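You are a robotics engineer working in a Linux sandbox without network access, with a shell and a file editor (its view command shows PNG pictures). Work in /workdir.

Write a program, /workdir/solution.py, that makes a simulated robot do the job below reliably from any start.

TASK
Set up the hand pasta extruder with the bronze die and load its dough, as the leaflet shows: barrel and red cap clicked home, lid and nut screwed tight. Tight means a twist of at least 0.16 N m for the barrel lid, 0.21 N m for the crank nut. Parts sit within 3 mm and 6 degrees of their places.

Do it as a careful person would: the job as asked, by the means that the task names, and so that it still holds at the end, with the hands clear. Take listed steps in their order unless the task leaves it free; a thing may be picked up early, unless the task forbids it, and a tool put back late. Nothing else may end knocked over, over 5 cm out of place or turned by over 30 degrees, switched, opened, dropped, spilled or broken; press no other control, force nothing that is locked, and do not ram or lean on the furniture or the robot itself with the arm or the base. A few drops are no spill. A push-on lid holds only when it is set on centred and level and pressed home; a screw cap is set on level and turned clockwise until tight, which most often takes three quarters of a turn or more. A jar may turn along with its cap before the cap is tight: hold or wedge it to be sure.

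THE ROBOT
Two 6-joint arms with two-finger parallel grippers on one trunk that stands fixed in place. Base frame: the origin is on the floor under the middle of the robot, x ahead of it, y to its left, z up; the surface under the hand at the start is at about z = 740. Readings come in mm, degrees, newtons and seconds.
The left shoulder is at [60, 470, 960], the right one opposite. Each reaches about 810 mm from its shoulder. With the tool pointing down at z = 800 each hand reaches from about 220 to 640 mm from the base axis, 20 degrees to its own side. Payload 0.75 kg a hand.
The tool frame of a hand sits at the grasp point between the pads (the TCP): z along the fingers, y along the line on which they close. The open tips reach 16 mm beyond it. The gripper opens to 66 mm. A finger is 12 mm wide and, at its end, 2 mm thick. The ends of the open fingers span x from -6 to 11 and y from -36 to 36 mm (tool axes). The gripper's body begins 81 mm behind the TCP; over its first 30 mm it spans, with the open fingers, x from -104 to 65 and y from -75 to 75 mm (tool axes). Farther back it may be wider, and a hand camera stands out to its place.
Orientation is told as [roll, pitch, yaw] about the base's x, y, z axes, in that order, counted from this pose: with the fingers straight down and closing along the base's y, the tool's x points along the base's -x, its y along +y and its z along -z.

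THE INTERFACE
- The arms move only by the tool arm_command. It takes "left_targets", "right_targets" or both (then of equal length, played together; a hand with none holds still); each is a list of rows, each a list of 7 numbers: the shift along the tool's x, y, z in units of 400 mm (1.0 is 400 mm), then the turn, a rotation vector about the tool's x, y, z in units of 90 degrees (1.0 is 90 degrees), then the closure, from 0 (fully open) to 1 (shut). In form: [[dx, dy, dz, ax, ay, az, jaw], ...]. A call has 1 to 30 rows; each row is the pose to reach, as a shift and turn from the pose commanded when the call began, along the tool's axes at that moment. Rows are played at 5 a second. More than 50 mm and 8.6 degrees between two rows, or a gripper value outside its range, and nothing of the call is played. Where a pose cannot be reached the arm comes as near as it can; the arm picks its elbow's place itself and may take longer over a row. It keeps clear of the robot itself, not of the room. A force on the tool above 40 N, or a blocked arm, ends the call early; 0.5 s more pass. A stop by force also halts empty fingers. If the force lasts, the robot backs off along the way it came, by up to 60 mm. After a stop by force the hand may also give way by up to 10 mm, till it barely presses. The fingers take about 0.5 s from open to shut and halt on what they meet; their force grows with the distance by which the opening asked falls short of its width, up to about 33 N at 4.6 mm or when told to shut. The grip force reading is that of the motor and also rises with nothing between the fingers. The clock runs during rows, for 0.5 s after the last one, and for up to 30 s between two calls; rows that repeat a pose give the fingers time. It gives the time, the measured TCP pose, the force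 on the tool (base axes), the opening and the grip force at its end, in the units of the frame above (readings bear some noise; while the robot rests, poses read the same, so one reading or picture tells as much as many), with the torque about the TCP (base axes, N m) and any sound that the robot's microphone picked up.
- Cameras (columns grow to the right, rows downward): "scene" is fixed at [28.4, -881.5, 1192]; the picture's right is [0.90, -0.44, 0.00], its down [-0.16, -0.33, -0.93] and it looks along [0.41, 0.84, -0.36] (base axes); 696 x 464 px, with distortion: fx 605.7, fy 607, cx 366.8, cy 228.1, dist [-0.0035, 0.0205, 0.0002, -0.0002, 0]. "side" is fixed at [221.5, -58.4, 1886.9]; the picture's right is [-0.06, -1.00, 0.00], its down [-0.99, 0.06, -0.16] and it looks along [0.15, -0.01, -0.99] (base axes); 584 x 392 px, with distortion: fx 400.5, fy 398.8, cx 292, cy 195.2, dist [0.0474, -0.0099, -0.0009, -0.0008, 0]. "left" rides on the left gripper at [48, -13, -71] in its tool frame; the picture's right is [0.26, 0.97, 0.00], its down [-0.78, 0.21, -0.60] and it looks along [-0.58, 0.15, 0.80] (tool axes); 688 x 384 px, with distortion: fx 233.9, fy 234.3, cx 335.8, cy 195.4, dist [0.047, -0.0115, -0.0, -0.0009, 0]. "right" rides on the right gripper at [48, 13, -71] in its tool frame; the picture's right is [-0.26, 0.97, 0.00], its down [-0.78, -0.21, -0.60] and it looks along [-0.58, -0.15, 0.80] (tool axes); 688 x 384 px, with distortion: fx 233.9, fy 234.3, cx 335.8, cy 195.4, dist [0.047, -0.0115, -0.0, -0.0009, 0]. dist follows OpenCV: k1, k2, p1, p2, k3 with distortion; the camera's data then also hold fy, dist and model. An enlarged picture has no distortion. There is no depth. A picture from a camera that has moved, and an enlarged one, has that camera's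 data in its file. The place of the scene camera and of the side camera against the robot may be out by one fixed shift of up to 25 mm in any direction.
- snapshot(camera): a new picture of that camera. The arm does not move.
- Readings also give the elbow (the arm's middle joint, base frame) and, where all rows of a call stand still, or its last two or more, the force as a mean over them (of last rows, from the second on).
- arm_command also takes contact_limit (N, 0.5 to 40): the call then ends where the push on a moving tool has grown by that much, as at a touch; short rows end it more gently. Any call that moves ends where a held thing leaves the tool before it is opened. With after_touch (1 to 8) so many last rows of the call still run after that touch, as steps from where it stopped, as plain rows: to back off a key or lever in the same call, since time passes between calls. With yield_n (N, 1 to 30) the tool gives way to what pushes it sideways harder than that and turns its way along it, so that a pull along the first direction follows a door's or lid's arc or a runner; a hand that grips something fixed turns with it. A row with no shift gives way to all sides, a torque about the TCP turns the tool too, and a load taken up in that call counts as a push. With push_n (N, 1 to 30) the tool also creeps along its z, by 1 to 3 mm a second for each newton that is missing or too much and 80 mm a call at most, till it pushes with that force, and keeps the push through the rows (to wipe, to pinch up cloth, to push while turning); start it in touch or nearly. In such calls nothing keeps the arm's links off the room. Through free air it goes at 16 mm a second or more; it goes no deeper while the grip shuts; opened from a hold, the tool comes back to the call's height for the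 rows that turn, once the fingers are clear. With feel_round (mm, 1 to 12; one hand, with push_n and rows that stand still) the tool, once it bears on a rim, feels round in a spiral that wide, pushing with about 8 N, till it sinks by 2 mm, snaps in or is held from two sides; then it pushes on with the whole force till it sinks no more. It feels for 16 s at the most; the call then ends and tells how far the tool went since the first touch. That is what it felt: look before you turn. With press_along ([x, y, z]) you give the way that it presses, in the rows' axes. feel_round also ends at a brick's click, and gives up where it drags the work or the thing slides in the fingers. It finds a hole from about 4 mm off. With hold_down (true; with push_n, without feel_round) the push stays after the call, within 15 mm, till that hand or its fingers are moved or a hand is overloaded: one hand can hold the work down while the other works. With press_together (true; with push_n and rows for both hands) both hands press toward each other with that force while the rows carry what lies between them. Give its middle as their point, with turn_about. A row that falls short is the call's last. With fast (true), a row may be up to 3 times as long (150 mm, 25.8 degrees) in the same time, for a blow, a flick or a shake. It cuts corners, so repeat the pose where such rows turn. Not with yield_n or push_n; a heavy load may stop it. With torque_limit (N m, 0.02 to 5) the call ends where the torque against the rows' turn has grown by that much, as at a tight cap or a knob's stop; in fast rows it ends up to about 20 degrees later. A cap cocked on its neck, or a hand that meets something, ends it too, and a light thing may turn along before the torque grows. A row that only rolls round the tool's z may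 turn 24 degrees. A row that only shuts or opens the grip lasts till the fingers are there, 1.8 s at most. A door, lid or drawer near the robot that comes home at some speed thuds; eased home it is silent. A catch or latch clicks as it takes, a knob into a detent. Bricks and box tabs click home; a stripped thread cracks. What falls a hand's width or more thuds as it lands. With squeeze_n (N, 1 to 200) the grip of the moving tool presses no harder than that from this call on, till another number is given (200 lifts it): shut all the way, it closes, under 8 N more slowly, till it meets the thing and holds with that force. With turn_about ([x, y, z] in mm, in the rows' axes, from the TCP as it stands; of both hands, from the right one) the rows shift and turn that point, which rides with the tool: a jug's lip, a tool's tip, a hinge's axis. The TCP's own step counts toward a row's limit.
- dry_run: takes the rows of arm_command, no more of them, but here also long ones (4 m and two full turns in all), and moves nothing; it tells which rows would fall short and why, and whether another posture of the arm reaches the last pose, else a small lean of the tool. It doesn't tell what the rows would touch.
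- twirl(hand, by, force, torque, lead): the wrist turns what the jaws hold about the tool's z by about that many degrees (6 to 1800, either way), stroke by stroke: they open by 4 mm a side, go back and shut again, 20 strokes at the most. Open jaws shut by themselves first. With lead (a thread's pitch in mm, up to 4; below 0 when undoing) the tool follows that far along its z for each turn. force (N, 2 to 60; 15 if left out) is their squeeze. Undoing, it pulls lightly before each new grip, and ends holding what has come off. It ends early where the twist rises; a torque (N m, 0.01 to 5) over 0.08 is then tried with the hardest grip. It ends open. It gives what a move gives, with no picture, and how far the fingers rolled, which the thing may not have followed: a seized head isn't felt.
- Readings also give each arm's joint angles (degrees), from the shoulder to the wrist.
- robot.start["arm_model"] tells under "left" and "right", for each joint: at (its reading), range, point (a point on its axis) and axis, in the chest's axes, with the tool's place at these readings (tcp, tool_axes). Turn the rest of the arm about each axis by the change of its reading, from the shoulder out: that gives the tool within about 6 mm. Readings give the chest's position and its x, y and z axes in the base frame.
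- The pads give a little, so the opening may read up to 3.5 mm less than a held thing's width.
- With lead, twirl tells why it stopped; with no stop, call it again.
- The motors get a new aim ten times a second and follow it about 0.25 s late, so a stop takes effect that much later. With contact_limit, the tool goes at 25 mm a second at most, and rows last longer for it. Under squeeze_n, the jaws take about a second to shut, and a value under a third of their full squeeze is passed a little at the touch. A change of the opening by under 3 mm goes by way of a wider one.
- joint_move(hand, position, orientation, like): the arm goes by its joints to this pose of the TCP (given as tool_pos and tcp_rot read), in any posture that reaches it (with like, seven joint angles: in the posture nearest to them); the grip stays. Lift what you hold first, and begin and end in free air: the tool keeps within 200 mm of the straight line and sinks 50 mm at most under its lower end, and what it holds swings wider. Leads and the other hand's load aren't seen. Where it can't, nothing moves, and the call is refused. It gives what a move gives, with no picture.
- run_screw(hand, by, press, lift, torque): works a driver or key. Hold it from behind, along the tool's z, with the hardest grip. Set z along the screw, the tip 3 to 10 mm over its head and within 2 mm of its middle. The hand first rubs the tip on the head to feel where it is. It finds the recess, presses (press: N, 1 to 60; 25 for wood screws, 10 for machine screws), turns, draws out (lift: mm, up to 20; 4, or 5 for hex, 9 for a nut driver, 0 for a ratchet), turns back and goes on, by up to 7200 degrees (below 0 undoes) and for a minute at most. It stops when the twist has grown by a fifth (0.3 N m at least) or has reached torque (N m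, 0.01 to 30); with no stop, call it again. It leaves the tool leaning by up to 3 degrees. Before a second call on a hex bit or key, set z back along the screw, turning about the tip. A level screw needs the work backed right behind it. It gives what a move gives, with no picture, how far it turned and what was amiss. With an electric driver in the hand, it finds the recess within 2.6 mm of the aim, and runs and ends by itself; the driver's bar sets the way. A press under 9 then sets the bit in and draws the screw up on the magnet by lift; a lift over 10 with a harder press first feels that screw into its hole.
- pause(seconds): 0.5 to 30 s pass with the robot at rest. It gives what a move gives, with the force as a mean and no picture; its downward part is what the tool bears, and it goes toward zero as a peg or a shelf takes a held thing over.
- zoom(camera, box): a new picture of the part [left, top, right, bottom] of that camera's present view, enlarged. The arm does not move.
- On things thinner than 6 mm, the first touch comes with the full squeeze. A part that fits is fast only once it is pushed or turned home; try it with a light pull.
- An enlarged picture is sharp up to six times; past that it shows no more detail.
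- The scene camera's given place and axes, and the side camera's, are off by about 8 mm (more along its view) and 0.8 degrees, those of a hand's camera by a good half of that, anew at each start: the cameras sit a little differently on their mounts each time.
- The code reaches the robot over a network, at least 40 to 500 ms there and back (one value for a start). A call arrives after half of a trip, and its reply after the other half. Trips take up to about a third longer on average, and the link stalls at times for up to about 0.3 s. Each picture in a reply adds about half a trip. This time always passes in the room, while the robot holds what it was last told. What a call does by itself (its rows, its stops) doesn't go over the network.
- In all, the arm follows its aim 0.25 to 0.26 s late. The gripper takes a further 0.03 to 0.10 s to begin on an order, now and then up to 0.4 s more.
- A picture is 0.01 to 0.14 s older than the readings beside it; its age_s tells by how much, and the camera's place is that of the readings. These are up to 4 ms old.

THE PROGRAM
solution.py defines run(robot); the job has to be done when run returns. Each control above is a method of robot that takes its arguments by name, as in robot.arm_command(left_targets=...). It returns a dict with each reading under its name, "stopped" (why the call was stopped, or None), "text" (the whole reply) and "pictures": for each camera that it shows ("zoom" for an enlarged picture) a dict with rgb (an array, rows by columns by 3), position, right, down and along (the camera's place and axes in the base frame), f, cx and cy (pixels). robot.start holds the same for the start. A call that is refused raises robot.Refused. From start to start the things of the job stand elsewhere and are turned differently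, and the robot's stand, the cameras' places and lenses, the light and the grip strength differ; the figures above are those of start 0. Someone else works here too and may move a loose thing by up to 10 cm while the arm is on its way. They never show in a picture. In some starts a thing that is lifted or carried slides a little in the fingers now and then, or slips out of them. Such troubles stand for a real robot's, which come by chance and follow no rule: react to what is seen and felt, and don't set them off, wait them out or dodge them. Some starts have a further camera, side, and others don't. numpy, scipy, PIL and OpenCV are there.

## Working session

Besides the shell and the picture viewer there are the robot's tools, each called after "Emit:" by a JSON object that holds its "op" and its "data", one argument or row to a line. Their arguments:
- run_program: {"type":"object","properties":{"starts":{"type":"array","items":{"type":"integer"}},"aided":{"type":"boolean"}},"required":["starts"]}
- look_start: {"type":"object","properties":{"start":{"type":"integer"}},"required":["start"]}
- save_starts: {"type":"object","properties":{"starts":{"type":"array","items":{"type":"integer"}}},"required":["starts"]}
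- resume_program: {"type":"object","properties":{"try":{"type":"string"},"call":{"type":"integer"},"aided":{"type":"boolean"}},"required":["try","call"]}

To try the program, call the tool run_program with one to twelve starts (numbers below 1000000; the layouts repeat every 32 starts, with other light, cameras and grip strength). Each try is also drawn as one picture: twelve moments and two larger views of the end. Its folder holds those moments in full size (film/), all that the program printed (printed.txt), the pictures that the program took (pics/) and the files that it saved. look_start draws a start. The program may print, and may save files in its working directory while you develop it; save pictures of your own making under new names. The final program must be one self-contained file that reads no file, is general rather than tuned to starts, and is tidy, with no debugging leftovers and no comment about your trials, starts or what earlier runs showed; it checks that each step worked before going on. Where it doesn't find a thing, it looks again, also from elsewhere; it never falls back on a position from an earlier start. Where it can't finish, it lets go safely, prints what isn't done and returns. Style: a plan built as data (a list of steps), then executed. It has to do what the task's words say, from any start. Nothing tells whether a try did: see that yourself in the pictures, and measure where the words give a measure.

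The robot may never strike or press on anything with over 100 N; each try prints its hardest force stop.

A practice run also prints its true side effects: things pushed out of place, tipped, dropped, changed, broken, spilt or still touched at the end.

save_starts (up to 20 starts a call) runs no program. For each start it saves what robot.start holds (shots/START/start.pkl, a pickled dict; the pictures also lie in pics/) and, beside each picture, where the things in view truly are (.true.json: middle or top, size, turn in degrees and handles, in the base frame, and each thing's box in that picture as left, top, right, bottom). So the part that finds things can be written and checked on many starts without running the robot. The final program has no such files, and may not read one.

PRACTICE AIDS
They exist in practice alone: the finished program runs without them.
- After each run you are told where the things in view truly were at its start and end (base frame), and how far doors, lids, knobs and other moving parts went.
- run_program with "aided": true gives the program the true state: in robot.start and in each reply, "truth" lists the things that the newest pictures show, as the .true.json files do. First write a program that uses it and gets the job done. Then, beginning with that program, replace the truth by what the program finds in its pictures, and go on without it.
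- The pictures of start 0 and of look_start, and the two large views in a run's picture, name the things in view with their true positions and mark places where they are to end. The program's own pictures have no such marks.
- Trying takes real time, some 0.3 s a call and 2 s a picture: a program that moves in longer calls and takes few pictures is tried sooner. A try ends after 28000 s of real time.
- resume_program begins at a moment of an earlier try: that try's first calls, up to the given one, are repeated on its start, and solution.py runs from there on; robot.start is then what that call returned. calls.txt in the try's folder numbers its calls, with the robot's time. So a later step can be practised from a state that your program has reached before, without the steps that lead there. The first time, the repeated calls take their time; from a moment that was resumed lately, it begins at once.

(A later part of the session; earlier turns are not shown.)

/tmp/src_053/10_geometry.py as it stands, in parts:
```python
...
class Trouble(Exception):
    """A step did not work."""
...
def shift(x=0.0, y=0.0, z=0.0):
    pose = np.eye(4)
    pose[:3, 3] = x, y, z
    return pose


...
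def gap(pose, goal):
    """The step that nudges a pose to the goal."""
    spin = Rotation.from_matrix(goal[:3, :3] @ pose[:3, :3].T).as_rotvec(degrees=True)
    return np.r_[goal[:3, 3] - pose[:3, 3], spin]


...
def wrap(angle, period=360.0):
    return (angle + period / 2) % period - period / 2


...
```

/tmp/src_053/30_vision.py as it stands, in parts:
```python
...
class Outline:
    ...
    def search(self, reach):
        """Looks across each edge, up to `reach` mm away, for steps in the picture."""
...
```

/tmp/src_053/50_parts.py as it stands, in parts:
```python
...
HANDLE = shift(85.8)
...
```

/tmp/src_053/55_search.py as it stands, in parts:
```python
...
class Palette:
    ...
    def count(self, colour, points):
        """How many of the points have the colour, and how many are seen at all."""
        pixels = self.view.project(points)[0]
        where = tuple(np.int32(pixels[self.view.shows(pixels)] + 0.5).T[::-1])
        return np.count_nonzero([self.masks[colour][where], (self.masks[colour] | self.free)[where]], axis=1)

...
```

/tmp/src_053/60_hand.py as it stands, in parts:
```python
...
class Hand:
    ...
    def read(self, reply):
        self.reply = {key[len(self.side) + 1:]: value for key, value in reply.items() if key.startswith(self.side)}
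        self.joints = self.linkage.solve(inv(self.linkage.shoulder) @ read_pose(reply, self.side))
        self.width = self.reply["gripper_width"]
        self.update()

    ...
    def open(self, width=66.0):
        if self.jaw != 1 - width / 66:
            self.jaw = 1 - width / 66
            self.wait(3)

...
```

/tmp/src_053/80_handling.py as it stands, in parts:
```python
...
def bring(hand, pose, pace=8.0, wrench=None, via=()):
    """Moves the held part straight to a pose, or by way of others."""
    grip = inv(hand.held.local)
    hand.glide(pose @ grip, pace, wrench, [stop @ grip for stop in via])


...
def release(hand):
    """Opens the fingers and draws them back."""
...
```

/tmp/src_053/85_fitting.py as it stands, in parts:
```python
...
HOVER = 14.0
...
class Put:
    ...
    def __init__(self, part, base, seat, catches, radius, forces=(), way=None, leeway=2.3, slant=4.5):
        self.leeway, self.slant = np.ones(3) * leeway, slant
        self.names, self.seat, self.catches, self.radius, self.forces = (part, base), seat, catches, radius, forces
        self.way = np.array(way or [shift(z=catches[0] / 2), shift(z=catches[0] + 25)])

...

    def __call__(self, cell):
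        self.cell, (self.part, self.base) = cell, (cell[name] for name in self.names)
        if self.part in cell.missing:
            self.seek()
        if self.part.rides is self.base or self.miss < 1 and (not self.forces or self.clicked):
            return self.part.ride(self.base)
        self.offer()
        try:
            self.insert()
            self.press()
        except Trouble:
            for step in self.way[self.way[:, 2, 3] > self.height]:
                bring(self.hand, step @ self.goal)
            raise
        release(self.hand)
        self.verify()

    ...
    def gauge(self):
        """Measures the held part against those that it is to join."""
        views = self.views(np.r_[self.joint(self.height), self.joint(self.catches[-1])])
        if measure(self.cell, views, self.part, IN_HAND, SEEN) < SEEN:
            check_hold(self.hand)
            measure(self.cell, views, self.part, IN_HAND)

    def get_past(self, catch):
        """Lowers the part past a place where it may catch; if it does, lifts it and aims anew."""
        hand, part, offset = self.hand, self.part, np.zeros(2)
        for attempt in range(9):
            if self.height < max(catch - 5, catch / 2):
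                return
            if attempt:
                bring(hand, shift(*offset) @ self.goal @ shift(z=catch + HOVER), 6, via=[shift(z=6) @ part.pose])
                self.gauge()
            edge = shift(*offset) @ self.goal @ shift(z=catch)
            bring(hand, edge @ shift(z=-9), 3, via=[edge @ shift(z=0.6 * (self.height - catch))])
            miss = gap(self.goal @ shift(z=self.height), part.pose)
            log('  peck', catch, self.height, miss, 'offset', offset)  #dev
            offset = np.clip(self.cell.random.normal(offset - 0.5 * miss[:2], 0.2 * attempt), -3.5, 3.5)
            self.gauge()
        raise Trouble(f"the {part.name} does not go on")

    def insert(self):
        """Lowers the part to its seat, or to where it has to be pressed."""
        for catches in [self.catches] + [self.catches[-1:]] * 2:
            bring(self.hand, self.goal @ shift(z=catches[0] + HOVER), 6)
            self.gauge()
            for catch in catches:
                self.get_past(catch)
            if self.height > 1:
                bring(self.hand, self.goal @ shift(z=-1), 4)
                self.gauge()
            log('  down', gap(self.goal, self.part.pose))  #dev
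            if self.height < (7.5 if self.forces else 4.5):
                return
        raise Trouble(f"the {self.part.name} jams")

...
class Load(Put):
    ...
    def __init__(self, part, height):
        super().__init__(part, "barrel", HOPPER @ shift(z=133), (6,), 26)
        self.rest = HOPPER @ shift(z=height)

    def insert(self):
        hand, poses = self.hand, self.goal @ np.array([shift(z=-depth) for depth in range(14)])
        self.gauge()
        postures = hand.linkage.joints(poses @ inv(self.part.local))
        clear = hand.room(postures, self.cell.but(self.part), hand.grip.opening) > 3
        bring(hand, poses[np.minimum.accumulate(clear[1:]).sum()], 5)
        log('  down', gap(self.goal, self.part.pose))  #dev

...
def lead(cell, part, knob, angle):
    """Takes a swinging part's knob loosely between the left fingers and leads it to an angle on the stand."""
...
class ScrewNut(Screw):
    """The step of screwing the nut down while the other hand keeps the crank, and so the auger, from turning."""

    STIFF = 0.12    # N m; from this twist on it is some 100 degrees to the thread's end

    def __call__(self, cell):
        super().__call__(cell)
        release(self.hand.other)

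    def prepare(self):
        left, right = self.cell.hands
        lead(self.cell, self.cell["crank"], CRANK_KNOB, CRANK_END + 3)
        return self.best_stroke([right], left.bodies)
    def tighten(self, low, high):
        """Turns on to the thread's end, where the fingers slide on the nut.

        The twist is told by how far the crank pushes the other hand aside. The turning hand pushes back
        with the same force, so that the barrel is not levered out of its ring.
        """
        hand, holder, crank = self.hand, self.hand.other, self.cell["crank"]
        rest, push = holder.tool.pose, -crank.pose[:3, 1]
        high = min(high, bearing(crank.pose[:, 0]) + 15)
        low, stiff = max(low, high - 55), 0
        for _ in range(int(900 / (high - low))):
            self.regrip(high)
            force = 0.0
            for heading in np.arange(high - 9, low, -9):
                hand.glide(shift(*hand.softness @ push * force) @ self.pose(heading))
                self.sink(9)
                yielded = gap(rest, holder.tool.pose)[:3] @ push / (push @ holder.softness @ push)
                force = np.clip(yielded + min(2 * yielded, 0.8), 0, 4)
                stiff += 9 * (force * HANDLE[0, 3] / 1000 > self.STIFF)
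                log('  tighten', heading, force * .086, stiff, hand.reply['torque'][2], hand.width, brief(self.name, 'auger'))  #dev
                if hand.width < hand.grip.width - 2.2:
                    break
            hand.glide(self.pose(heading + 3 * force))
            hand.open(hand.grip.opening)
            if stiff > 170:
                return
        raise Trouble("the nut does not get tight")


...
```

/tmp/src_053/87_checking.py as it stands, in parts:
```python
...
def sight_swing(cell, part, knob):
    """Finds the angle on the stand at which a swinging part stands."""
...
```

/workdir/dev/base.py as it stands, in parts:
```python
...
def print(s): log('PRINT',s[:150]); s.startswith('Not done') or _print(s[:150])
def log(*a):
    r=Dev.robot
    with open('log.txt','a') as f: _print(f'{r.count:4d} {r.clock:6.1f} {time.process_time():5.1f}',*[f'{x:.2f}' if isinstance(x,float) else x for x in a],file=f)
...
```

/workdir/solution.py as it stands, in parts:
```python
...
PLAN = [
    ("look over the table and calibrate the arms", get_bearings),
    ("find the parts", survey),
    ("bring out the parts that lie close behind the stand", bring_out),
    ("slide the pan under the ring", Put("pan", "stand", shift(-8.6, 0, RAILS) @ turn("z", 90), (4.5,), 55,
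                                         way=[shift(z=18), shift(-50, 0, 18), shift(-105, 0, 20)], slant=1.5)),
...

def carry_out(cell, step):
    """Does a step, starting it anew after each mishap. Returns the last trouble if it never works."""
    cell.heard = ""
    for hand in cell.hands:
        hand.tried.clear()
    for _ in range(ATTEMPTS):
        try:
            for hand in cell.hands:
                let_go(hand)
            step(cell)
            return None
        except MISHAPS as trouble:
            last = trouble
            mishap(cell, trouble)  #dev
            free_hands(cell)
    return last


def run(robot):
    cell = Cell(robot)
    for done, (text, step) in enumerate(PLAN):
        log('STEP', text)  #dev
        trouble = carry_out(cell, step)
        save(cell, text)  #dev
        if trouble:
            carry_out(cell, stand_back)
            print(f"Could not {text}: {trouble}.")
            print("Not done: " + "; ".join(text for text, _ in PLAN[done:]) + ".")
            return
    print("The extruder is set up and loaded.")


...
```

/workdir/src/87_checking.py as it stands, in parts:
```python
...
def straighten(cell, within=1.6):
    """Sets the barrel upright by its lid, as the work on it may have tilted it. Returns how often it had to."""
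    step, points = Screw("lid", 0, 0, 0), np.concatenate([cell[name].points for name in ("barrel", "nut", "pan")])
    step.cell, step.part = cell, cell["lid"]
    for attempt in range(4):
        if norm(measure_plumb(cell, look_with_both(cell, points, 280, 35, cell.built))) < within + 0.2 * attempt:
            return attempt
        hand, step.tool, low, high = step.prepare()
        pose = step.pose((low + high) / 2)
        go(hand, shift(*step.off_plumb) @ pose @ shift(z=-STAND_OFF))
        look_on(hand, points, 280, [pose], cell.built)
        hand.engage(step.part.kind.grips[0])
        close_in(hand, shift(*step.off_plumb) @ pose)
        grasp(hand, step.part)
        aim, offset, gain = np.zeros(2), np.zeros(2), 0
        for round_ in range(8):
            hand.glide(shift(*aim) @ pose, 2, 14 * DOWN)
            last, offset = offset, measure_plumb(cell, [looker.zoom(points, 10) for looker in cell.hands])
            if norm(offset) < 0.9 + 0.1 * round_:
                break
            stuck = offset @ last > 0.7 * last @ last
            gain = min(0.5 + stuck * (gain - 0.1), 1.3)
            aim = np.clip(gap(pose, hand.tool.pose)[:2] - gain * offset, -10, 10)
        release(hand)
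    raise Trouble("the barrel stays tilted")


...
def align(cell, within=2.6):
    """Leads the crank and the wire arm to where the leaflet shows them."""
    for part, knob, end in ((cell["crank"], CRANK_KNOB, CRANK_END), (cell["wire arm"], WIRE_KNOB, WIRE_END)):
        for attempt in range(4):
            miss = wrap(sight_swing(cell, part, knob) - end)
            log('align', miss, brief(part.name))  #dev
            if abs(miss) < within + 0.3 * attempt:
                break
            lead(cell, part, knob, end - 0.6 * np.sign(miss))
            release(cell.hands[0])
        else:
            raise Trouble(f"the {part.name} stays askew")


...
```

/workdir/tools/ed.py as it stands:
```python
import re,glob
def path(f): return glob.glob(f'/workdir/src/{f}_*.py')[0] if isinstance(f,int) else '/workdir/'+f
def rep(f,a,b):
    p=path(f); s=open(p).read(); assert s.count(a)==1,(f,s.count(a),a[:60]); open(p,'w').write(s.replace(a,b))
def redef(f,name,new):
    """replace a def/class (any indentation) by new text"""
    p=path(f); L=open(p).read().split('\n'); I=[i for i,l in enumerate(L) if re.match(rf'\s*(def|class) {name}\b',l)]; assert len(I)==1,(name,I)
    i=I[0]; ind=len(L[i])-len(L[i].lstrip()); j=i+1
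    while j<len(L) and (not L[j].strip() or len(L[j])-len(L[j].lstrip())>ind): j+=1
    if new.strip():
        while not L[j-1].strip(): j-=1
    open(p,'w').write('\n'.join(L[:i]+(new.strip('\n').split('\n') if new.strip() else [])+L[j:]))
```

View /workdir/view/a.png

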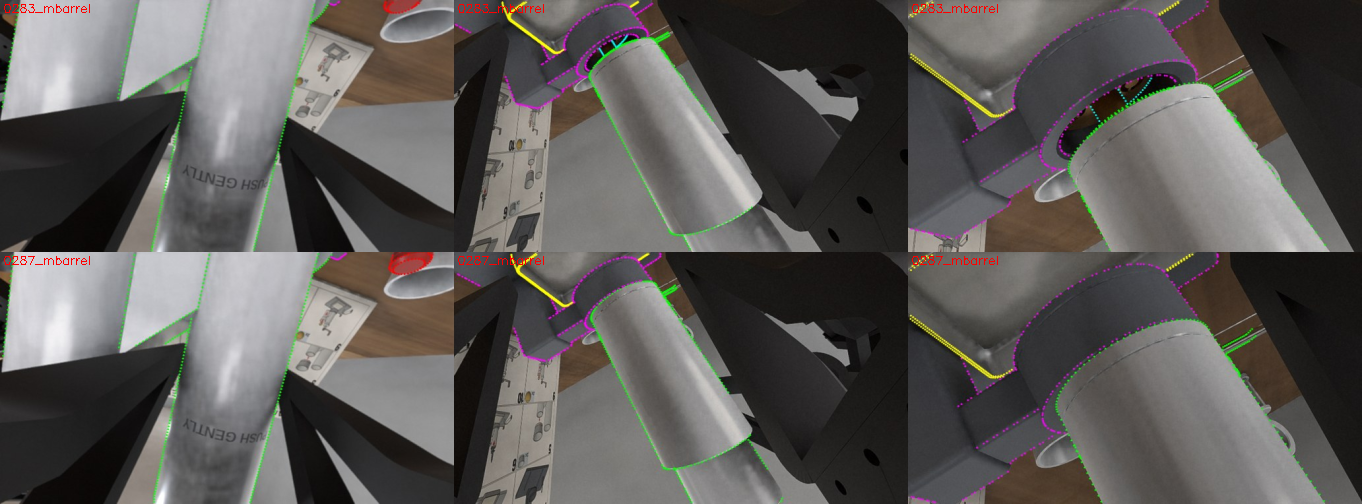

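```bash
cd /workdir; cat > /tmp/p.py <<'E'
import glob,re,numpy as np
np.set_printoptions(suppress=True,precision=1)
V=lambda s:np.array(s.split(),float)
for f in sorted(glob.glob('runs/05[123]_*/log.txt')):
    L=open(f).read().splitlines(); out=[]
    for i,l in enumerate(L):
        m=re.search(r'peck (\S+) (\S+) \[(.*?)\] offset \[(.*?)\]',l)
        if not m: continue
        n=next((re.search(r'measure ([a-z ]+) \[(.*?)\]',x) for x in L[i+1:i+6] if 'measure' in x),None)
        if not n: continue
        c,h=float(m[1]),float(m[2]); ok=h+V(n[2])[2]<max(c-5,c/2); off=V(m[4])
        if (not ok or off.any()) and n[1]!='nut': out.append(f"{n[1][:4]}{c:.0f} off{off} pre{V(m[3])[:2]} post{(V(m[3])+V(n[2]))[:2]} h{h-c:.1f} {'OK' if ok else ''}")
    if out and not re.search('053_start(30|31|90)',f): print(f[5:16]); print('\n'.join(re.sub(' +',' ',o) for o in out[:4]))
E
python3 /tmp/p.py | head -90; tools/f 053_31 "screw the nut" "turn the crank" | grep -E "tighten|TROUBLE|VERIFY|lead" | awk '{if($2=="tighten") printf "%s/%s/%s ",$4,$6,$7; else print "\n"$0}' | cut -c1-2200;  tools/f 053_30 "screw the nut" "turn the crank" | grep -E "tighten|TROUBLE|VERIFY|lead" | awk '{if($2=="tighten") printf "%s/%s/%s ",$4,$6,$7; else print "\n"$0}' | cut -c1-1200
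```

```text
051_start12
cap10 off[0. 0.] pre[ 0.7 -0.4] post[ 0.8 -0.6] h-5.7 
cap10 off[-0.3 0.2] pre[ 1. -0.8] post[ 0. -0.2] h-8.6 OK
051_start14
funn8 off[0. 0.] pre[ 1. -5.6] post[-0.1 0.4] h-1.9 
funn8 off[-0.5 2.8] pre[-0.4 0.6] post[0. 1.] h-7.2 OK
051_start18
auge136 off[0. 0.] pre[2.1 0.5] post[ 2.6 -0.7] h-2.9 
auge136 off[-1.1 -0.3] pre[-0.2 -2.3] post[ 0.1 -3.4] h-9.8 OK
push18 off[0. 0.] pre[2.7 1. ] post[1.8 0.3] h-2.0 
push18 off[-1.4 -0.5] pre[-0.7 0.4] post[-0.6 0.1] h-9.5 OK
051_start33
barr14 off[0. 0.] pre[0.9 0.5] post[0. 0.6] h-5.3 
barr14 off[-0.4 -0.2] pre[1.1 0.3] post[0. 0.5] h-5.5 OK
barr14 off[-1. -0.4] pre[-0.4 0.4] post[-0.3 0.5] h-5.1 OK
051_start36
cap10 off[0. 0.] pre[ 1.4 -0.4] post[ 1.1 -0.7] h-1.9 
cap10 off[-0.7 0.2] pre[-0.3 -0.2] post[-0.5 -0.2] h-8.9 OK
cran34 off[0. 0.] pre[-0.6 1.4] post[4.4 4.9] h-2.5 
cran34 off[ 0.3 -0.7] pre[-0.6 0. ] post[-0.3 0. ] h-9.3 OK
051_start42
wire31 off[0. 0.] pre[ 1. -1.5] post[ 0.6 -0.8] h-1.0 
wire31 off[-0.5 0.8] pre[ 0. -0.1] post[0.4 0.2] h-8.7 OK
052_start21
wire31 off[0. 0.] pre[ 0.2 -0.9] post[0.6 0. ] h-2.1 
wire31 off[-0.1 0.4] pre[-0.5 1.1] post[-0.2 0.7] h-11.8 OK
052_start24
lid55 off[0. 0.] pre[ 0.8 -1.9] post[ 0.8 -1.9] h-4.7 
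lid55 off[-0.4 1. ] pre[-0.1 1.1] post[0.1 0.9] h-9.6 OK
053_start81
pan4 off[0. 0.] pre[-1.3 -2.2] post[-3.7 -3.6] h-4.5 
pan4 off[0.7 1.1] pre[1. 0.] post[1.1 0.6] h-4.2 OK
funn8 off[0. 0.] pre[-0.4 -3.4] post[-1. -2.] h-2.7 
funn8 off[0.2 1.7] pre[-0.5 0.8] post[-0.7 0.5] h-5.5 OK

582 lead 135.14 65.00 165.00
0.00/-0.04/27.00 0.00/0.07/27.00 0.00/0.09/27.00 0.00/0.06/27.00 0.05/0.05/26.60 0.05/0.04/27.00 0.03/0.09/27.00 0.03/0.16/27.00 0.04/0.00/27.00 0.05/0.13/27.00 0.06/0.08/27.00 0.07/0.15/27.00 0.05/0.11/27.00 0.08/0.22/27.00 0.05/-0.02/27.00 0.06/0.11/27.00 0.08/0.04/27.00 0.09/0.12/27.00 0.05/0.01/27.00 0.08/0.29/27.00 0.10/0.17/27.00 0.12/0.21/27.00 0.12/0.11/27.00 0.13/0.38/27.00 0.06/0.23/26.60 0.08/0.20/26.20 0.08/0.08/26.20 0.09/0.10/26.20 0.12/0.40/26.60 0.13/0.27/26.20 0.09/0.15/27.00 0.11/0.27/27.00 0.11/0.27/26.60 0.11/0.21/26.60 0.11/0.29/26.20 0.10/0.11/25.80 0.09/0.04/26.60 0.09/0.23/26.20 0.12/0.35/26.20 0.11/0.24/25.80 0.09/0.01/24.70 0.10/0.12/26.20 0.10/0.18/25.80 0.09/0.02/24.30 0.10/0.22/27.00 0.11/0.36/26.60 0.12/0.32/26.60 0.12/0.23/26.20 0.16/0.46/26.60 0.19/0.18/26.60 0.05/0.27/27.00 0.07/0.15/27.00 0.11/0.27/26.20 0.11/0.21/26.20 0.11/0.12/26.20 0.11/0.08/25.50 0.14/0.32/27.00 0.15/0.40/26.60 0.16/0.25/26.60 0.16/0.29/26.60 0.17/0.30/27.00 0.15/0.19/26.60 0.01/-0.05/27.00 0.11/0.21/27.00 0.12/0.30/26.60 0.12/0.17/26.20 0.12/0.22/26.20 0.12/0.21/25.80 0.05/0.20/27.00 0.09/0.27/27.00 0.10/0.10/26.60 0.10/0.29/26.20 0.11/0.29/26.20 0.11/0.05/25.80 0.10/0.19/27.00 0.11/0.31/26.60 0.12/0.26/26.60 0.12/0.26/26.20 0.12/0.24/26.20 0.12/0.17/25.50 0.08/0.24/26.60 0.11/0.21/26.20 0.12/0.31/26.20 0.12/0.24/26.20 0.12/0.08/26.20 0.12/0.11/25.50 0.10/0.10/27.00 0.12/0.31/27.00 0.12/0.23/26.20 0.12/0.13/26.60 0.12/0.27/26.20 0.12/0.08/25.80 
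977 TROUBLE the nut does not get tight @ __call__>tighten left w23.9 right w39.5 

981 lead 92.42 75.00 180.00
0.12/0.24/27.00 0.13/0.34/26.60 0.13/0.08/26.20 0.13/0.18/26.20 0.14/0.07/25.80 0.13/0.07/25.50 0.12/0.15/26.60 0.13/0.30/26.20 0.13/0.24/25.80 0.13/0.13/25.50 0.11/0.17/26.60 0.12/0.32/26.20 0.13/0.09/25.80 0.12/0.08/25.10 0.13/0.15/27.00 0.15/0.36/27.00 0.14/0.09/26.20 0.14/0.20/26.20 0.15/0.13/26.20 0.15/0.20/25.80 0.11/0.22/26.60 0.12/0.34/26.20 0.13/0.11/25.80 0.13/-0.01/25.10 
1048 VERIFY nut 0.09 0.89 

575 lead 135.87 50.00 180.00
0.00/0.05/26.60 0.00/-0.14/26.60 0.01/-0.05/26.60 0.01/0.02/26.60 0.04/0.11/26.60 0.04/0.14/26.60 0.03/0.02/26.60 0.04/0.25/26.60 0.06/0.27/26.60 0.09/0.09/26.60 0.11/0.24/26.60 0.11/0.25/26.60 0.08/0.29/26.60 0.11/0.23/26.60 0.11/0.29/26.60 0.13/0.25/26.60 0.16/0.22/26.60 0.16/0.33/26.60 0.14/0.44/26.60 0.15/0.33/26.60 0.16/0.33/26.60 0.17/0.53/26.60 0.19/0.48/26.60 0.19/0.29/26.60 0.15/0.27/26.60 0.18/0.37/26.60 0.20/0.43/26.60 0.21/0.39/26.60 0.22/0.44/26.60 0.21/0.49/26.60 0.14/0.43/26.60 0.17/0.51/26.60 0.20/0.40/27.00 0.21/0.50/26.60 0.22/0.62/26.60 0.21/0.40/26.60 
802 VERIFY nut 0.19 0.90 
```

```bash
cd /workdir; for d in runs/05[123]_*; do n=$(grep "VERIFY nut" $d/log.txt | tail -1 | awk '{print $1}'); [ -z "$n" ] && continue; g=$(grep "grasp<regrip<tighten" $d/trace.txt | tail -1 | sed 's/.* r \([0-9.]*\) \([0-9.]*\)N.*/\1 \2/'); echo "${d:5} grip $g $(awk '/STEP screw the nut/{p=1} p&&/ screw right/{print $6,$7,$8; exit}' $d/log.txt) $(awk '/STEP screw the nut/{p=1} p&&/ tighten /{n++; if($6>a)a=$6; if($8>b)b=$8; w=(w==""||$9<w)?$9:w} END{print n,a,b,w}' $d/log.txt)"; done
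```

```text
051_start12 grip 26.7 25.1 40.00 -7.50 110.00 36 0.19 0.52 26.40
051_start13 grip 26.7 33.1 60.00 0.00 105.00 48 0.16 0.58 26.20
051_start14 grip 26.8 26.8 60.00 0.00 102.50 36 0.19 0.43 25.00
051_start18 grip 26.7 31.0 50.00 -2.50 102.50 30 0.18 0.52 26.40
051_start19 grip 26.8 29.0 60.00 0.00 102.50 42 0.19 0.49 26.20
051_start36 grip 26.8 32.7 60.00 -5.00 100.00 30 0.15 0.40 26.20
051_start42 grip 26.5 27.6 50.00 -2.50 102.50 34 0.16 0.33 24.70
051_start7 grip 27.0 22.3 60.00 -2.50 100.00 36 0.17 0.46 26.00
052_start20 grip 27.3 23.2 60.00 7.50 90.00 41 0.19 0.39 25.60
052_start21 grip 26.6 33.8 60.00 -2.50 105.00 34 0.19 0.51 25.30
052_start22 grip 26.8 21.1 35.00 -10.00 110.00 36 0.17 0.46 26.80
052_start23 grip 26.9 32.6 50.00 -2.50 102.50 36 0.22 0.68 26.50
052_start24 grip 26.9 32.7 60.00 0.00 100.00 36 0.19 0.49 26.20
052_start25 grip 27.0 22.6 60.00 -2.50 110.00 35 0.16 0.35 24.80
052_start27 grip 26.7 32.8 50.00 -17.50 102.50 66 0.19 0.58 25.80
052_start28 grip 27.0 24.4 60.00 -2.50 97.50 42 0.18 0.48 26.40
052_start29 grip 57.2 32.6     
053_start30 grip 26.6 33.3 60.00 -5.00 112.50 36 0.22 0.62 26.60
053_start31 grip 27.0 26.8 60.00 7.50 90.00 116 0.19 0.46 24.30
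053_start64 grip 26.9 27.1 60.00 -5.00 112.50 36 0.18 0.50 26.70
053_start67 grip 26.6 28.8 35.00 -5.00 105.00 36 0.19 0.36 26.40
053_start71 grip 26.5 33.0 60.00 -2.50 100.00 49 0.14 0.44 25.00
053_start74 grip 26.7 33.0 50.00 -2.50 102.50 36 0.23 0.58 26.00
053_start81 grip 26.9 32.7 60.00 -2.50 112.50 35 0.25 0.55 24.90
053_start90 grip 26.3 32.1 40.00 -7.50 110.00 36 0.20 0.56 26.30
053_start91 grip 26.7 33.2 50.00 -2.50 102.50 42 0.18 0.69 26.30
053_start93 grip 26.9 21.5 50.00 0.00 110.00 48 0.15 0.52 26.60
```

```bash
cd /workdir; cat > /tmp/n.py <<'E'
import glob,re
for f in sorted(glob.glob('runs/05[01]_*/log.txt')):
    t=open(f).read().split('STEP screw the nut')
    if len(t)<2: continue
    t=t[1].split('STEP')[0]; out=[]; last=None; k=0; mx=0
    for l in t.splitlines():
        if ' tighten ' in l: k+=1; mx=max(mx,float(l.split()[5]))
        if 'stroke' in l or 'VERIFY' in l:
            y=[float(x) for x in re.findall(r'yaw (\S+)',l)]
            if len(y)>1:
                r=y[0]-y[1]
                if k: out.append(f"{(last-r+45)%180-45:.0f}/{9*k}({mx:.2f})")
                last=r; k=0; mx=0
    print(f[5:16],' '.join(out))
E
python3 /tmp/n.py
```

```text
050_start12 
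050_start13 
050_start14 
050_start15 
050_start17 
050_start19 
050_start6/ 
050_start7/ 
051_start12 
051_start13 
051_start14 
051_start18 
051_start19 
051_start36 
051_start42 
051_start7/ 
```

```bash
cd /workdir; awk '/STEP screw the nut/{p=1} /STEP turn the/{p=0} p' runs/051_start42/log.txt | grep -E "stroke|VERIFY" | tail -3 | cut -c1-200; grep -n "def brief" -A4 dev/*.py | cut -c1-250
```

```text
 759 1831.1 189.3   stroke 0.00 [ 2.8  2.9 -0.6] nut[518, -49, 1017] y-40 t1 auger[520, -50, 925] y-99 t1
 762 1837.1 189.6   stroke 0.00 [ 0.5 -1.9  0.2] nut[518, -49, 1017] y-39 t1 auger[520, -50, 925] y-99 t1
 777 1862.2 190.7   VERIFY nut -0.18 0.88 nut[517, -56, 1017] y-44 t2 auger[519, -54, 926] y-100 t2 barrel[519, -79, 892] y-91 t2
dev/base.py:88:def brief(*names):
dev/base.py-89-    T={TN.get(k):t for k,t in Dev.robot.truth.items()}
dev/base.py-90-    return ' '.join(f"{n}{[int(x) for x in T[n]['centre']]} y{T[n]['yaw']:.0f} t{T[n]['tilt']}" for n in names if n in T)
```

```bash
cd /workdir; sed -i "s/r'yaw (\\\\S+)'/r' y(-?\\\\d+) '/" /tmp/n.py; grep findall /tmp/n.py; python3 /tmp/n.py
```

```text
            y=[float(x) for x in re.findall(r' y(-?\d+) ',l)]
050_start12 49/54(0.07) 47/54(0.12) 45/54(0.16) 29/54(0.19) 14/54(0.20) 5/54(0.15)
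050_start13 53/54(0.07) 48/54(0.14) 38/54(0.18) 24/54(0.21) 38/54(0.23)
050_start14 51/54(0.01) 52/54(0.12) 41/54(0.13) 15/54(0.17) 5/54(0.11) 26/54(0.20) 0/54(0.14) 0/54(0.16)
050_start15 51/54(0.00) 48/54(0.08) 46/54(0.13) 45/54(0.15) 30/54(0.15) 11/54(0.14) 3/36(0.13) 1/54(0.17)
050_start17 52/54(0.11) 46/54(0.14) 32/54(0.16) 40/54(0.20) 5/54(0.19)
050_start19 52/54(0.06) 45/54(0.14) 45/54(0.16) 0/54(0.17) 0/36(0.13) 15/54(0.21)
050_start6/ 53/54(0.09) 47/54(0.15) 39/54(0.16) 27/54(0.17) 15/54(0.20) 22/54(0.19)
050_start7/ 52/54(0.09) 49/54(0.11) 16/54(0.13) 43/54(0.20) 2/54(0.17) 0/54(0.19)
051_start12 53/54(0.05) 49/54(0.13) 45/54(0.16) 28/54(0.18) 2/54(0.18) 11/54(0.19)
051_start13 42/54(0.00) 50/54(0.07) 44/54(0.14) 39/54(0.15) 24/54(0.14) 4/54(0.16) 0/54(0.15) 0/54(0.13)
051_start14 52/54(0.03) 43/54(0.12) 40/54(0.14) 39/54(0.18) 23/54(0.19) 1/54(0.18)
051_start18 50/54(0.08) 49/54(0.14) 47/54(0.16) 18/54(0.16) 27/54(0.18)
051_start19 50/54(0.06) 38/54(0.11) 44/54(0.14) 41/54(0.19) 5/54(0.17) -1/54(0.13) 1/54(0.19)
051_start36 51/54(0.09) 50/54(0.14) 38/54(0.15) 45/54(0.15) 0/54(0.14)
051_start42 51/54(0.07) 42/54(0.13) 19/54(0.14) 29/54(0.16) 10/54(0.16) 4/36(0.16)
051_start7/ 50/54(0.07) 34/54(0.12) 41/54(0.13) 24/54(0.17) 10/54(0.15) 6/54(0.14)
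```

```bash
cd /workdir; cat > /tmp/n.py <<'E'
import glob,re
for f in sorted(glob.glob('runs/0[345]*/log.txt')):
    t=open(f).read().split('STEP screw the nut')
    if len(t)<2: continue
    t=t[1].split('STEP')[0]; out=[]; last=None; k=0; mx=w=0; tot=0
    for l in t.splitlines():
        if ' tighten ' in l:
            try: k+=1; mx=max(mx,float(l.split()[5])); w=max(w,float(l.split()[7]))
            except ValueError: pass
        if 'stroke' in l or 'VERIFY' in l:
            y=[float(x) for x in re.findall(r' y(-?\d+) ',l)]
            if len(y)>1:
                r=y[0]-y[1]
                if last is not None: tot+=(last-r+45)%360-45
                if k: out.append(f"{tot:.0f}({mx:.2f},{w:.2f})".replace('0.','.'))
                last=r; k=0; mx=w=0
    if out: print(f[5:16],' '.join(out[-8:]))
E
python3 /tmp/n.py
```

```text
039_start0/ 2214(.11,.30) 2262(.15,.36) 2304(.18,.46) 2342(.22,.55)
043_start0/ 2204(.03,.17) 2250(.10,.33) 2288(.14,.44) 2305(.12,.35) 2312(.15,.54) 2313(.11,.45) 2313(.15,.56) 2348(.19,.51)
048_start1/ 2215(.08,.20) 2264(.15,.29) 2310(.18,.39) 2331(.20,.41) 2352(.20,.58)
048_start2/ 2199(.10,.18) 2247(.15,.27) 2294(.20,.42) 2309(.17,.48) 2310(.17,.45)
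048_start3/ 2199(.08,.21) 2247(.12,.28) 2277(.16,.23) 2303(.17,.37) 2303(.18,.53) 2303(.18,.50)
048_start4/ 2200(.11,.19) 2248(.15,.27) 2291(.17,.41) 2333(.17,.42) 2356(.22,.54) 2367(.18,.42)
048_start5/ 2203(.09,.15) 2244(.13,.24) 2284(.15,.44) 2290(.16,.45) 2322(.17,.44) 2332(.19,.44)
048_start8/ 2192(.10,.16) 2227(.12,.22) 2272(.15,.32) 2307(.16,.41) 2307(.13,.38) 2307(.14,.37)
049_start10 2169(.05,.11) 2214(.12,.26) 2253(.14,.36) 2296(.19,.43) 2315(.20,.52) 2323(.17,.34)
049_start11 2072(.01,.10) 2121(.01,.03) 2172(.05,.09) 2219(.13,.18) 2257(.14,.20) 2268(.14,.26) 2291(.20,.35) 2298(.17,.31)
049_start9/ 2186(.03,.18) 2237(.11,.23) 2283(.15,.27) 2302(.17,.30) 2333(.17,.45) 2333(.16,.45)
050_start12 2175(.07,.06) 2222(.12,.27) 2267(.16,.25) 2296(.19,.43) 2310(.20,.37) 2316(.15,.30)
050_start13 2179(.07,.16) 2227(.14,.23) 2265(.18,.25) 2289(.21,.49) 2327(.23,.49)
050_start14 2178(.01,.19) 2230(.12,.22) 2271(.13,.29) 2286(.17,.41) 2291(.11,.32) 2317(.20,.50) 2317(.14,.34) 2317(.16,.47)
050_start15 2139(.00,.12) 2187(.08,.09) 2233(.13,.20) 2278(.15,.25) 2308(.15,.33) 2319(.14,.32) 2322(.13,.33) 2323(.17,.35)
050_start17 2202(.11,.16) 2248(.14,.22) 2280(.16,.42) 2320(.20,.45) 2325(.19,.46)
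050_start19 2191(.06,.17) 2236(.14,.26) 2281(.16,.30) 2281(.17,.41) 2281(.13,.25) 2296(.21,.38)
050_start6/ 2190(.09,.16) 2237(.15,.26) 2276(.16,.34) 2303(.17,.34) 2318(.20,.47) 2340(.19,.50)
050_start7/ 2195(.09,.19) 2244(.11,.30) 2260(.13,.32) 2303(.20,.49) 2305(.17,.34) 2305(.19,.41)
051_start12 2178(.05,.15) 2227(.13,.28) 2272(.16,.38) 2300(.18,.42) 2302(.18,.52) 2313(.19,.37)
051_start13 2155(.00,.08) 2205(.07,.19) 2249(.14,.31) 2288(.15,.40) 2312(.14,.38) 2316(.16,.52) 2316(.15,.58) 2316(.13,.50)
051_start14 2166(.03,.14) 2209(.12,.23) 2249(.14,.30) 2288(.18,.31) 2311(.19,.43) 2312(.18,.35)
051_start18 2195(.08,.14) 2244(.14,.25) 2291(.16,.40) 2309(.16,.40) 2336(.18,.52)
051_start19 2197(.06,.09) 2235(.11,.30) 2279(.14,.37) 2320(.19,.49) 2325(.17,.39) 2324(.13,.32) 2325(.19,.43)
051_start36 2203(.09,.22) 2253(.14,.35) 2291(.15,.38) 2336(.15,.33) 2336(.14,.40)
051_start42 2180(.07,.14) 2222(.13,.17) 2241(.14,.28) 2270(.16,.29) 2280(.16,.33) 2283(.16,.27)
051_start7/ 2189(.07,.12) 2223(.12,.23) 2264(.13,.25) 2288(.17,.46) 2298(.15,.35) 2304(.14,.35)
Run 046: barrel pivot/lying/leaning grips all work; j1 stops at ~70.1. 8 min real for 550 s sim x4. Pecks must finish the sideways correction before reaching the rim (via).
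```

```bash
cd /workdir; export OMP_NUM_THREADS=1; cat > /tmp/e.py <<'E'
exec(open('tools/ed.py').read())
s=open('src/85_fitting.py').read()
a=s.index('    def get_past(self, catch):'); b=s.index('    def insert(self):')
s=s[:a]+'''    def get_past(self, catch):
        """Lowers the part past a place where it may catch; if it does, lifts it and aims anew."""
        hand, part, offset = self.hand, self.part, np.zeros(2)
        for attempt in itertools.count():
            if self.height < max(catch - 5, catch / 2):
                return
            if attempt == 8:
                raise Trouble(f"the {part.name} does not go on")
            if attempt:
                bring(hand, shift(*offset) @ self.goal @ shift(z=catch + HOVER), 6, via=[shift(z=6) @ part.pose])
                self.gauge()
            edge = shift(*offset) @ self.goal @ shift(z=catch)
            bring(hand, edge @ shift(z=-9), 3, via=[edge @ shift(z=0.6 * (self.height - catch))])
            self.gauge()
            miss = gap(self.goal @ shift(z=self.height), part.pose)
            log('  peck', catch, self.height, miss, 'offset', offset)  #dev
            offset = np.clip(self.cell.random.normal(offset - 0.6 * miss[:2], 0.2 * attempt), -3.5, 3.5)

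'''+s[b:]
open('src/85_fitting.py','w').write(s)
rep(85,'''    STIFF = 0.12    # N m; from this twist on it is some 100 degrees to the thread's end
''','''    PROOF = (0.08, 0.12, 0.2), (0, 0.018, 0.054)    # twists in N m, and what share of a proof one step at each gives
''')
rep(85,'''        The twist is told by how far the crank pushes the other hand aside. The turning hand pushes back
        with the same force, so that the barrel is not levered out of its ring.
''','''        How far the crank pushes the other hand aside tells the twist, less the friction of the auger; so the lower
        that reads, the longer the turning goes on. The turning hand pushes back with the same force, so that the
        barrel is not levered out of its ring.
''')
rep(85,'''        low, stiff = max(low, high - 55), 0
        for _ in range(int(900 / (high - low))):''','''        low = max(low, high - 55)
        for _ in range(int(1100 / (high - low))):''')
rep(85,'''                stiff += 9 * (force * HANDLE[0, 3] / 1000 > self.STIFF)
''','''                self.proof += np.interp(force * HANDLE[0, 3] / 1000, *self.PROOF)
''')
rep(85,'force * .086, stiff,','force * .086, self.proof,')
rep(85,'if stiff > 170:','if self.proof > 1:')
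rep(85,'''    def __call__(self, cell):
        super().__call__(cell)
        release(self.hand.other)
''','''    def __init__(self, *thread):
        super().__init__(*thread)
        self.proof = 0.0

    def __call__(self, cell):
        super().__call__(cell)
        release(self.hand.other)
''')
rep(87,'''        for attempt in range(4):
            miss = wrap(sight_swing(cell, part, knob) - end)
''','''        aim = end
        for attempt in range(6):
            miss = wrap(sight_swing(cell, part, knob) - end)
''')
rep(87,'''            if abs(miss) < within + 0.3 * attempt:
                break
            lead(cell, part, knob, end - 0.6 * np.sign(miss))
''','''            if abs(miss) < min(within + 0.35 * attempt, 4.5):
                break
            aim -= np.clip(0.7 * miss, -3.5, 3.5) if attempt else 0.6 * np.sign(miss)
            lead(cell, part, knob, aim)
''')
E
python3 /tmp/e.py; cat tools/build.py; grep -n "carry_out" tools/*.py dev/base.py | cut -c1-140; tools/f 053_64 "put the crank" "set the nut" | cut -c1-120 | head -24; tools/f 053_71 "click the red" "click the barrel" | cut -c1-120 | head -16; for s in 30 31 64 67 71 74 81 90 91 93; do awk '/STEP screw the lid/{p=1} /STEP put the crank/{p=0} p&&/ tighten /{printf "%s ",$6} END{print ""}' runs/053_start$s/log.txt | sed 's/0\././g'; done
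```

```text
import glob,sys
parts=[open(f).read().rstrip('\n') for f in sorted(glob.glob('/workdir/src/[0-9][0-9]_*.py'))]
extra=[open(f).read() if f.endswith('.py') else f for f in sys.argv[1:]]
s='\n\n\n'.join(parts+extra)+'\n'
if not extra: s=''.join(l for l in s.splitlines(True) if not l.rstrip().endswith('#dev'))
compile(s,'solution.py','exec'); open('/workdir/solution.py','w').write(s); print(len(s.splitlines()),'lines')
399 STEP put the crank on the auger
399 fetch crank 4.91 
401 sight crank [-0.9 -0.4 1.2 0.1 0.2 -0. ] 0.91 5 1
401 take crank right tilt 85.00 moved [-0.9 -0.4 1.2 0.1 0.2 -0. ]
406 sight crank [ 0.9 -0.3 0.5 -0.2 0.6 -0.5] 0.84 5 1
411 sight crank [ 0.1 0.4 -0. 0.3 -0.1 0.1] 0.82 5 1
416 TROUBLE the right arm does not reach @ bring>glide>trace right w21 
420 sight crank [ 0.4 -0.8 -0. 0.1 -0.2 -0.2] 0.83 5 1
422 set down [ 2.9 1.7 2.3 0.3 -0.7 0.2]
439 sight crank [-0.7 0.9 -1.3 -0.2 1.5 0.3] 0.84 1 1
443 sight crank [-0.2 0. -0.6 3.8 0.3 -0.3] 0.82 2 2
443 sight crank [-0.3 0.3 -0.8 2.7 0.6 -0.2] 0.80 17 2
443 sight crank [ 0. -0. 0.1 -0.1 -0.1 -0. ] 0.81 17 2
443 fetch crank 3.01 
445 sight crank [ 0.8 -0.7 2.8 -5.9 -2.3 0.3] 0.87 5 1
445 take crank right tilt 55.00 moved [ 0.7 -0.6 1.7 -5.9 -2.3 0.3]
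450 sight crank [-0.1 0.2 0.3 -0.3 -0. -0.2] 0.88 5 1
454 sight crank [-0.1 -0. 0.2 -0.4 0.2 0.4] 0.86 5 1
459 peck 33.70 22.70 [-0.3 -0.8 0. -0.3 -0. 0.1] offset [0. 0.]
463 peck 20.50 9.60 [-1. 1.2 0. 0. 0.1 0.3] offset [0. 0.]
470 down [ 0.1 0.7 0.2 -0.1 0.1 1. ]
475 VERIFY crank [ 0.9 0.9 0.9 -3.6 -2.9 -0.1] 0.52 0.86 
208 STEP click the red cap on the post
208 fetch cap 1.98 
211 sight cap [-0.5 -0.5 -0.1 0.4 0.1 0. ] 0.90 1 1
211 take cap left tilt 10.00 moved [-0.5 -0.7 -0.1 0.4 0.1 0. ]
216 sight cap [ 0.4 0.3 -0.7 0.5 -0.1 0. ] 0.96 1 1
220 sight cap [-0.9 0.1 2.3 -4.3 -6.9 0. ] 0.83 1 1
221 TROUBLE the left arm does not reach @ insert>bring>glide>trace left w15.6 
225 sight cap [ 0.1 -0. 0.4 -2.4 0.8 -0. ] 0.85 1 1
227 set down [ 0.5 0.4 3. 0. 0. -0.1]
229 fetch cap 2.27 
232 sight cap [ 0.1 -1.7 0.5 -0. 0. -0. ] 0.90 1 1
232 take cap left tilt 15.00 moved [ 0.1 -1.7 0.5 -0. 0. -0. ]
237 sight cap [-0.6 0.6 -0.3 -0.5 3.2 -0. ] 0.94 1 1
240 sight cap [ 0.8 -0.6 -2. -1.9 -2. -0. ] 0.92 1 1
244 peck 10.30 1.11 [ 0.9 -0.3 0. -0.1 -0.1 -0.1] offset [0. 0.]
249 down [ 0.6 -0.3 1.3 0.2 -0.1 -0.1]
.12 .07 .16 -.01 .05 .11 .22 .10 .12 .20 .13 .09 .37 .34 .22 .54 .95 
.08 .14 .02 .02 .17 .30 .36 .38 .36 .22 .32 .78 
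.07 .01 -.01 .15 .18 .21 .26 .23 .33 .37 .73 
.10 -.02 -.05 .06 -.04 -.03 .17 .00 -.01 .26 .20 .35 .51 .51 .27 .46 .77 
.03 .00 .07 .15 .06 .19 .21 .40 .16 .37 .70 
.07 -.07 .17 .17 -.02 .00 -.08 .10 -.05 -.06 .04 .06 -.02 -.01 .04 .09 .01 -.07 .14 .20 .20 .28 .34 .35 .39 .87 
-.03 -.06 -.03 .13 .00 -.04 -.10 -.03 -.07 -.02 -.22 .21 .06 .29 .12 .58 
.02 -.01 .03 .09 .08 .12 .02 .09 .01 .11 .17 .26 .26 .28 .21 .35 .80 
.02 .05 .08 .21 .17 .27 .23 .36 .45 .58 
-.03 .06 .07 .04 -.01 -.02 -.04 .12 -.09 .26 .19 .24 .27 .29 .28 .40 .39 .21 .76 
```

```bash
cd /workdir; export OMP_NUM_THREADS=1; cat > /tmp/e.py <<'E'
exec(open('tools/ed.py').read())
rep(90,'def carry_out(cell, step):','def carry_out(cell, text, step):')
rep(90,'''            last = trouble
''','''            last = trouble
            print(f"While trying to {text}: {trouble}.")
''')
rep(90,'trouble = carry_out(cell, step)','trouble = carry_out(cell, text, step)')
rep(90,'carry_out(cell, stand_back)','carry_out(cell, *PLAN[-1])')
E
python3 /tmp/e.py; python3 tools/build.py; awk 'length>120{print FILENAME":"FNR": "$0}' src/[0-9]*.py | grep -v "#dev$"; head -32 solution.py; grep -nE "log\(|show\(|record\(|brief|sys\.|open\(['\"f]|pickle|#dev" solution.py; cat > /tmp/und.py <<'E'
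import ast,builtins,re,collections
s=open('/workdir/solution.py').read(); t=ast.parse(s)
st={n.id for n in ast.walk(t) if isinstance(n,ast.Name) and isinstance(n.ctx,ast.Store)}|{n.name for n in ast.walk(t) if isinstance(n,(ast.FunctionDef,ast.ClassDef,ast.ExceptHandler))}|{n.arg for n in ast.walk(t) if isinstance(n,ast.arg)}|{(n.asname or n.name) for n in ast.walk(t) if isinstance(n,ast.alias)}
print('undefined',{n.id for n in ast.walk(t) if isinstance(n,ast.Name)}-st-set(dir(builtins)))
c=collections.Counter(re.findall(r'\w+',s)); print('once',[n for n in st if n and c[n]==1])
E
python3 /tmp/und.py
```

```text
2714 lines
src/30_vision.py:138:         self.strength = peak * here ** 2 / (here ** 2 + 0.025 ** 2) * np.sqrt(here / (here.max(1, keepdims=True) + 1e-9))
src/40_linkage.py:100:         return lever * [0, 3.15, 2.4, 14, 11, 0], np.abs(lever) * [0, 1.5, 0, 0, 0, 0] + [0.27, 0.12, 0.28, 0.2, 0.07, 0.3]
src/50_parts.py:91:     "cap": Kind("red", [Lathe([(0, 10.8), (4.2, 10.8), (4.2, 0.4), (8.4, 0.4), (8.4, 14.1), (6.4, 16.1), (0, 16.1)])], 0,
src/55_search.py:63:             ahead = np.add.outer(np.arange(size[1]) * mapping[2, 1], np.arange(size[0]) * mapping[2, 0]) > -mapping[2, 2]
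src/60_hand.py:289:         """Random postures round the straight way between two. `ups` are the tool's directions that point up at its ends."""
src/75_parts_finding.py:6: SLIDES = np.array([shift(x, 0, z) for x in (0, -8, 8) for z in (0, -8, 8)] + list(turn("y", (-40, -26, -13, 13, 26, 40))))
src/75_parts_finding.py:64:         poses = [*spun(part), *part.pose @ SHIFTS, *frame @ (TIPS if pads is None else SLIDES)[1:] @ inv(frame) @ part.pose]
src/75_parts_finding.py:145:         found = [choice for rest in rests for choice in places(kind, rest, self.palettes, self.middle, self.half, count)]
src/80_handling.py:361:     """Frees a hand after a mishap: what it still holds goes back where it lay, what it has lost is listed as missing."""
src/85_fitting.py:226:     """The step of letting a ball go in the mouth of the funnel, so that it comes to lie at a given height in the hopper."""
src/85_fitting.py:277:             stops = [shift(*side * self.sideways + up * UP) @ self.goal for side, up in ((0, 5), (3, 5), (3, -2), (-3, -2))]
src/90_plan.py:12:     ("click the barrel into the ring", Put("barrel", "stand", shift(z=77) @ turn("z", -90), (14,), 32, (12, 16, 20, 26))),
src/90_plan.py:24:     ("put the pusher on the dough", Balance("pusher", "barrel", HOPPER @ shift(z=87), (46, 18), 26, leeway=(2.2, 2.2, 4.5))),
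"""Assembles the hand pasta extruder as its leaflet shows.

The parts are found, and followed while they are fitted, by matching solid models of them to the
edges in the hand cameras' pictures. The extruder's stand serves as the target on which both arms
are calibrated. Lengths are in mm, angles in degrees, poses are 4 x 4 matrices in the base frame.
"""
import contextlib
import functools
import itertools
import operator

import cv2
import numpy as np
from scipy.spatial import ConvexHull, cKDTree
from scipy.spatial.distance import cdist
from scipy.spatial.transform import Rotation

TABLE = 740.0
WORK_MIDDLE, WORK_HALF = np.array([530.0, 0.0]), np.array([330.0, 680.0])
TOP_MIDDLE, TOP_HALF = np.array([100.0, 0.0]), np.array([345.0, 595.0])    # the table top, seen from the stand
UP = np.array([0.0, 0.0, 1.0])
norm = np.linalg.norm
first = operator.itemgetter(0)


class Trouble(Exception):
    """A step did not work."""


class Stopped(Trouble):
    """The robot ended a move early."""

393:            tones = np.log(cv2.GaussianBlur(self.rgb.astype(np.float32), (0, 0), blur) + 25)
880:        shades = np.log(cv2.GaussianBlur(view.rgb.astype(np.float32), (0, 0), 0.7) + 8)
undefined set()
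once ['__getitem__']
```

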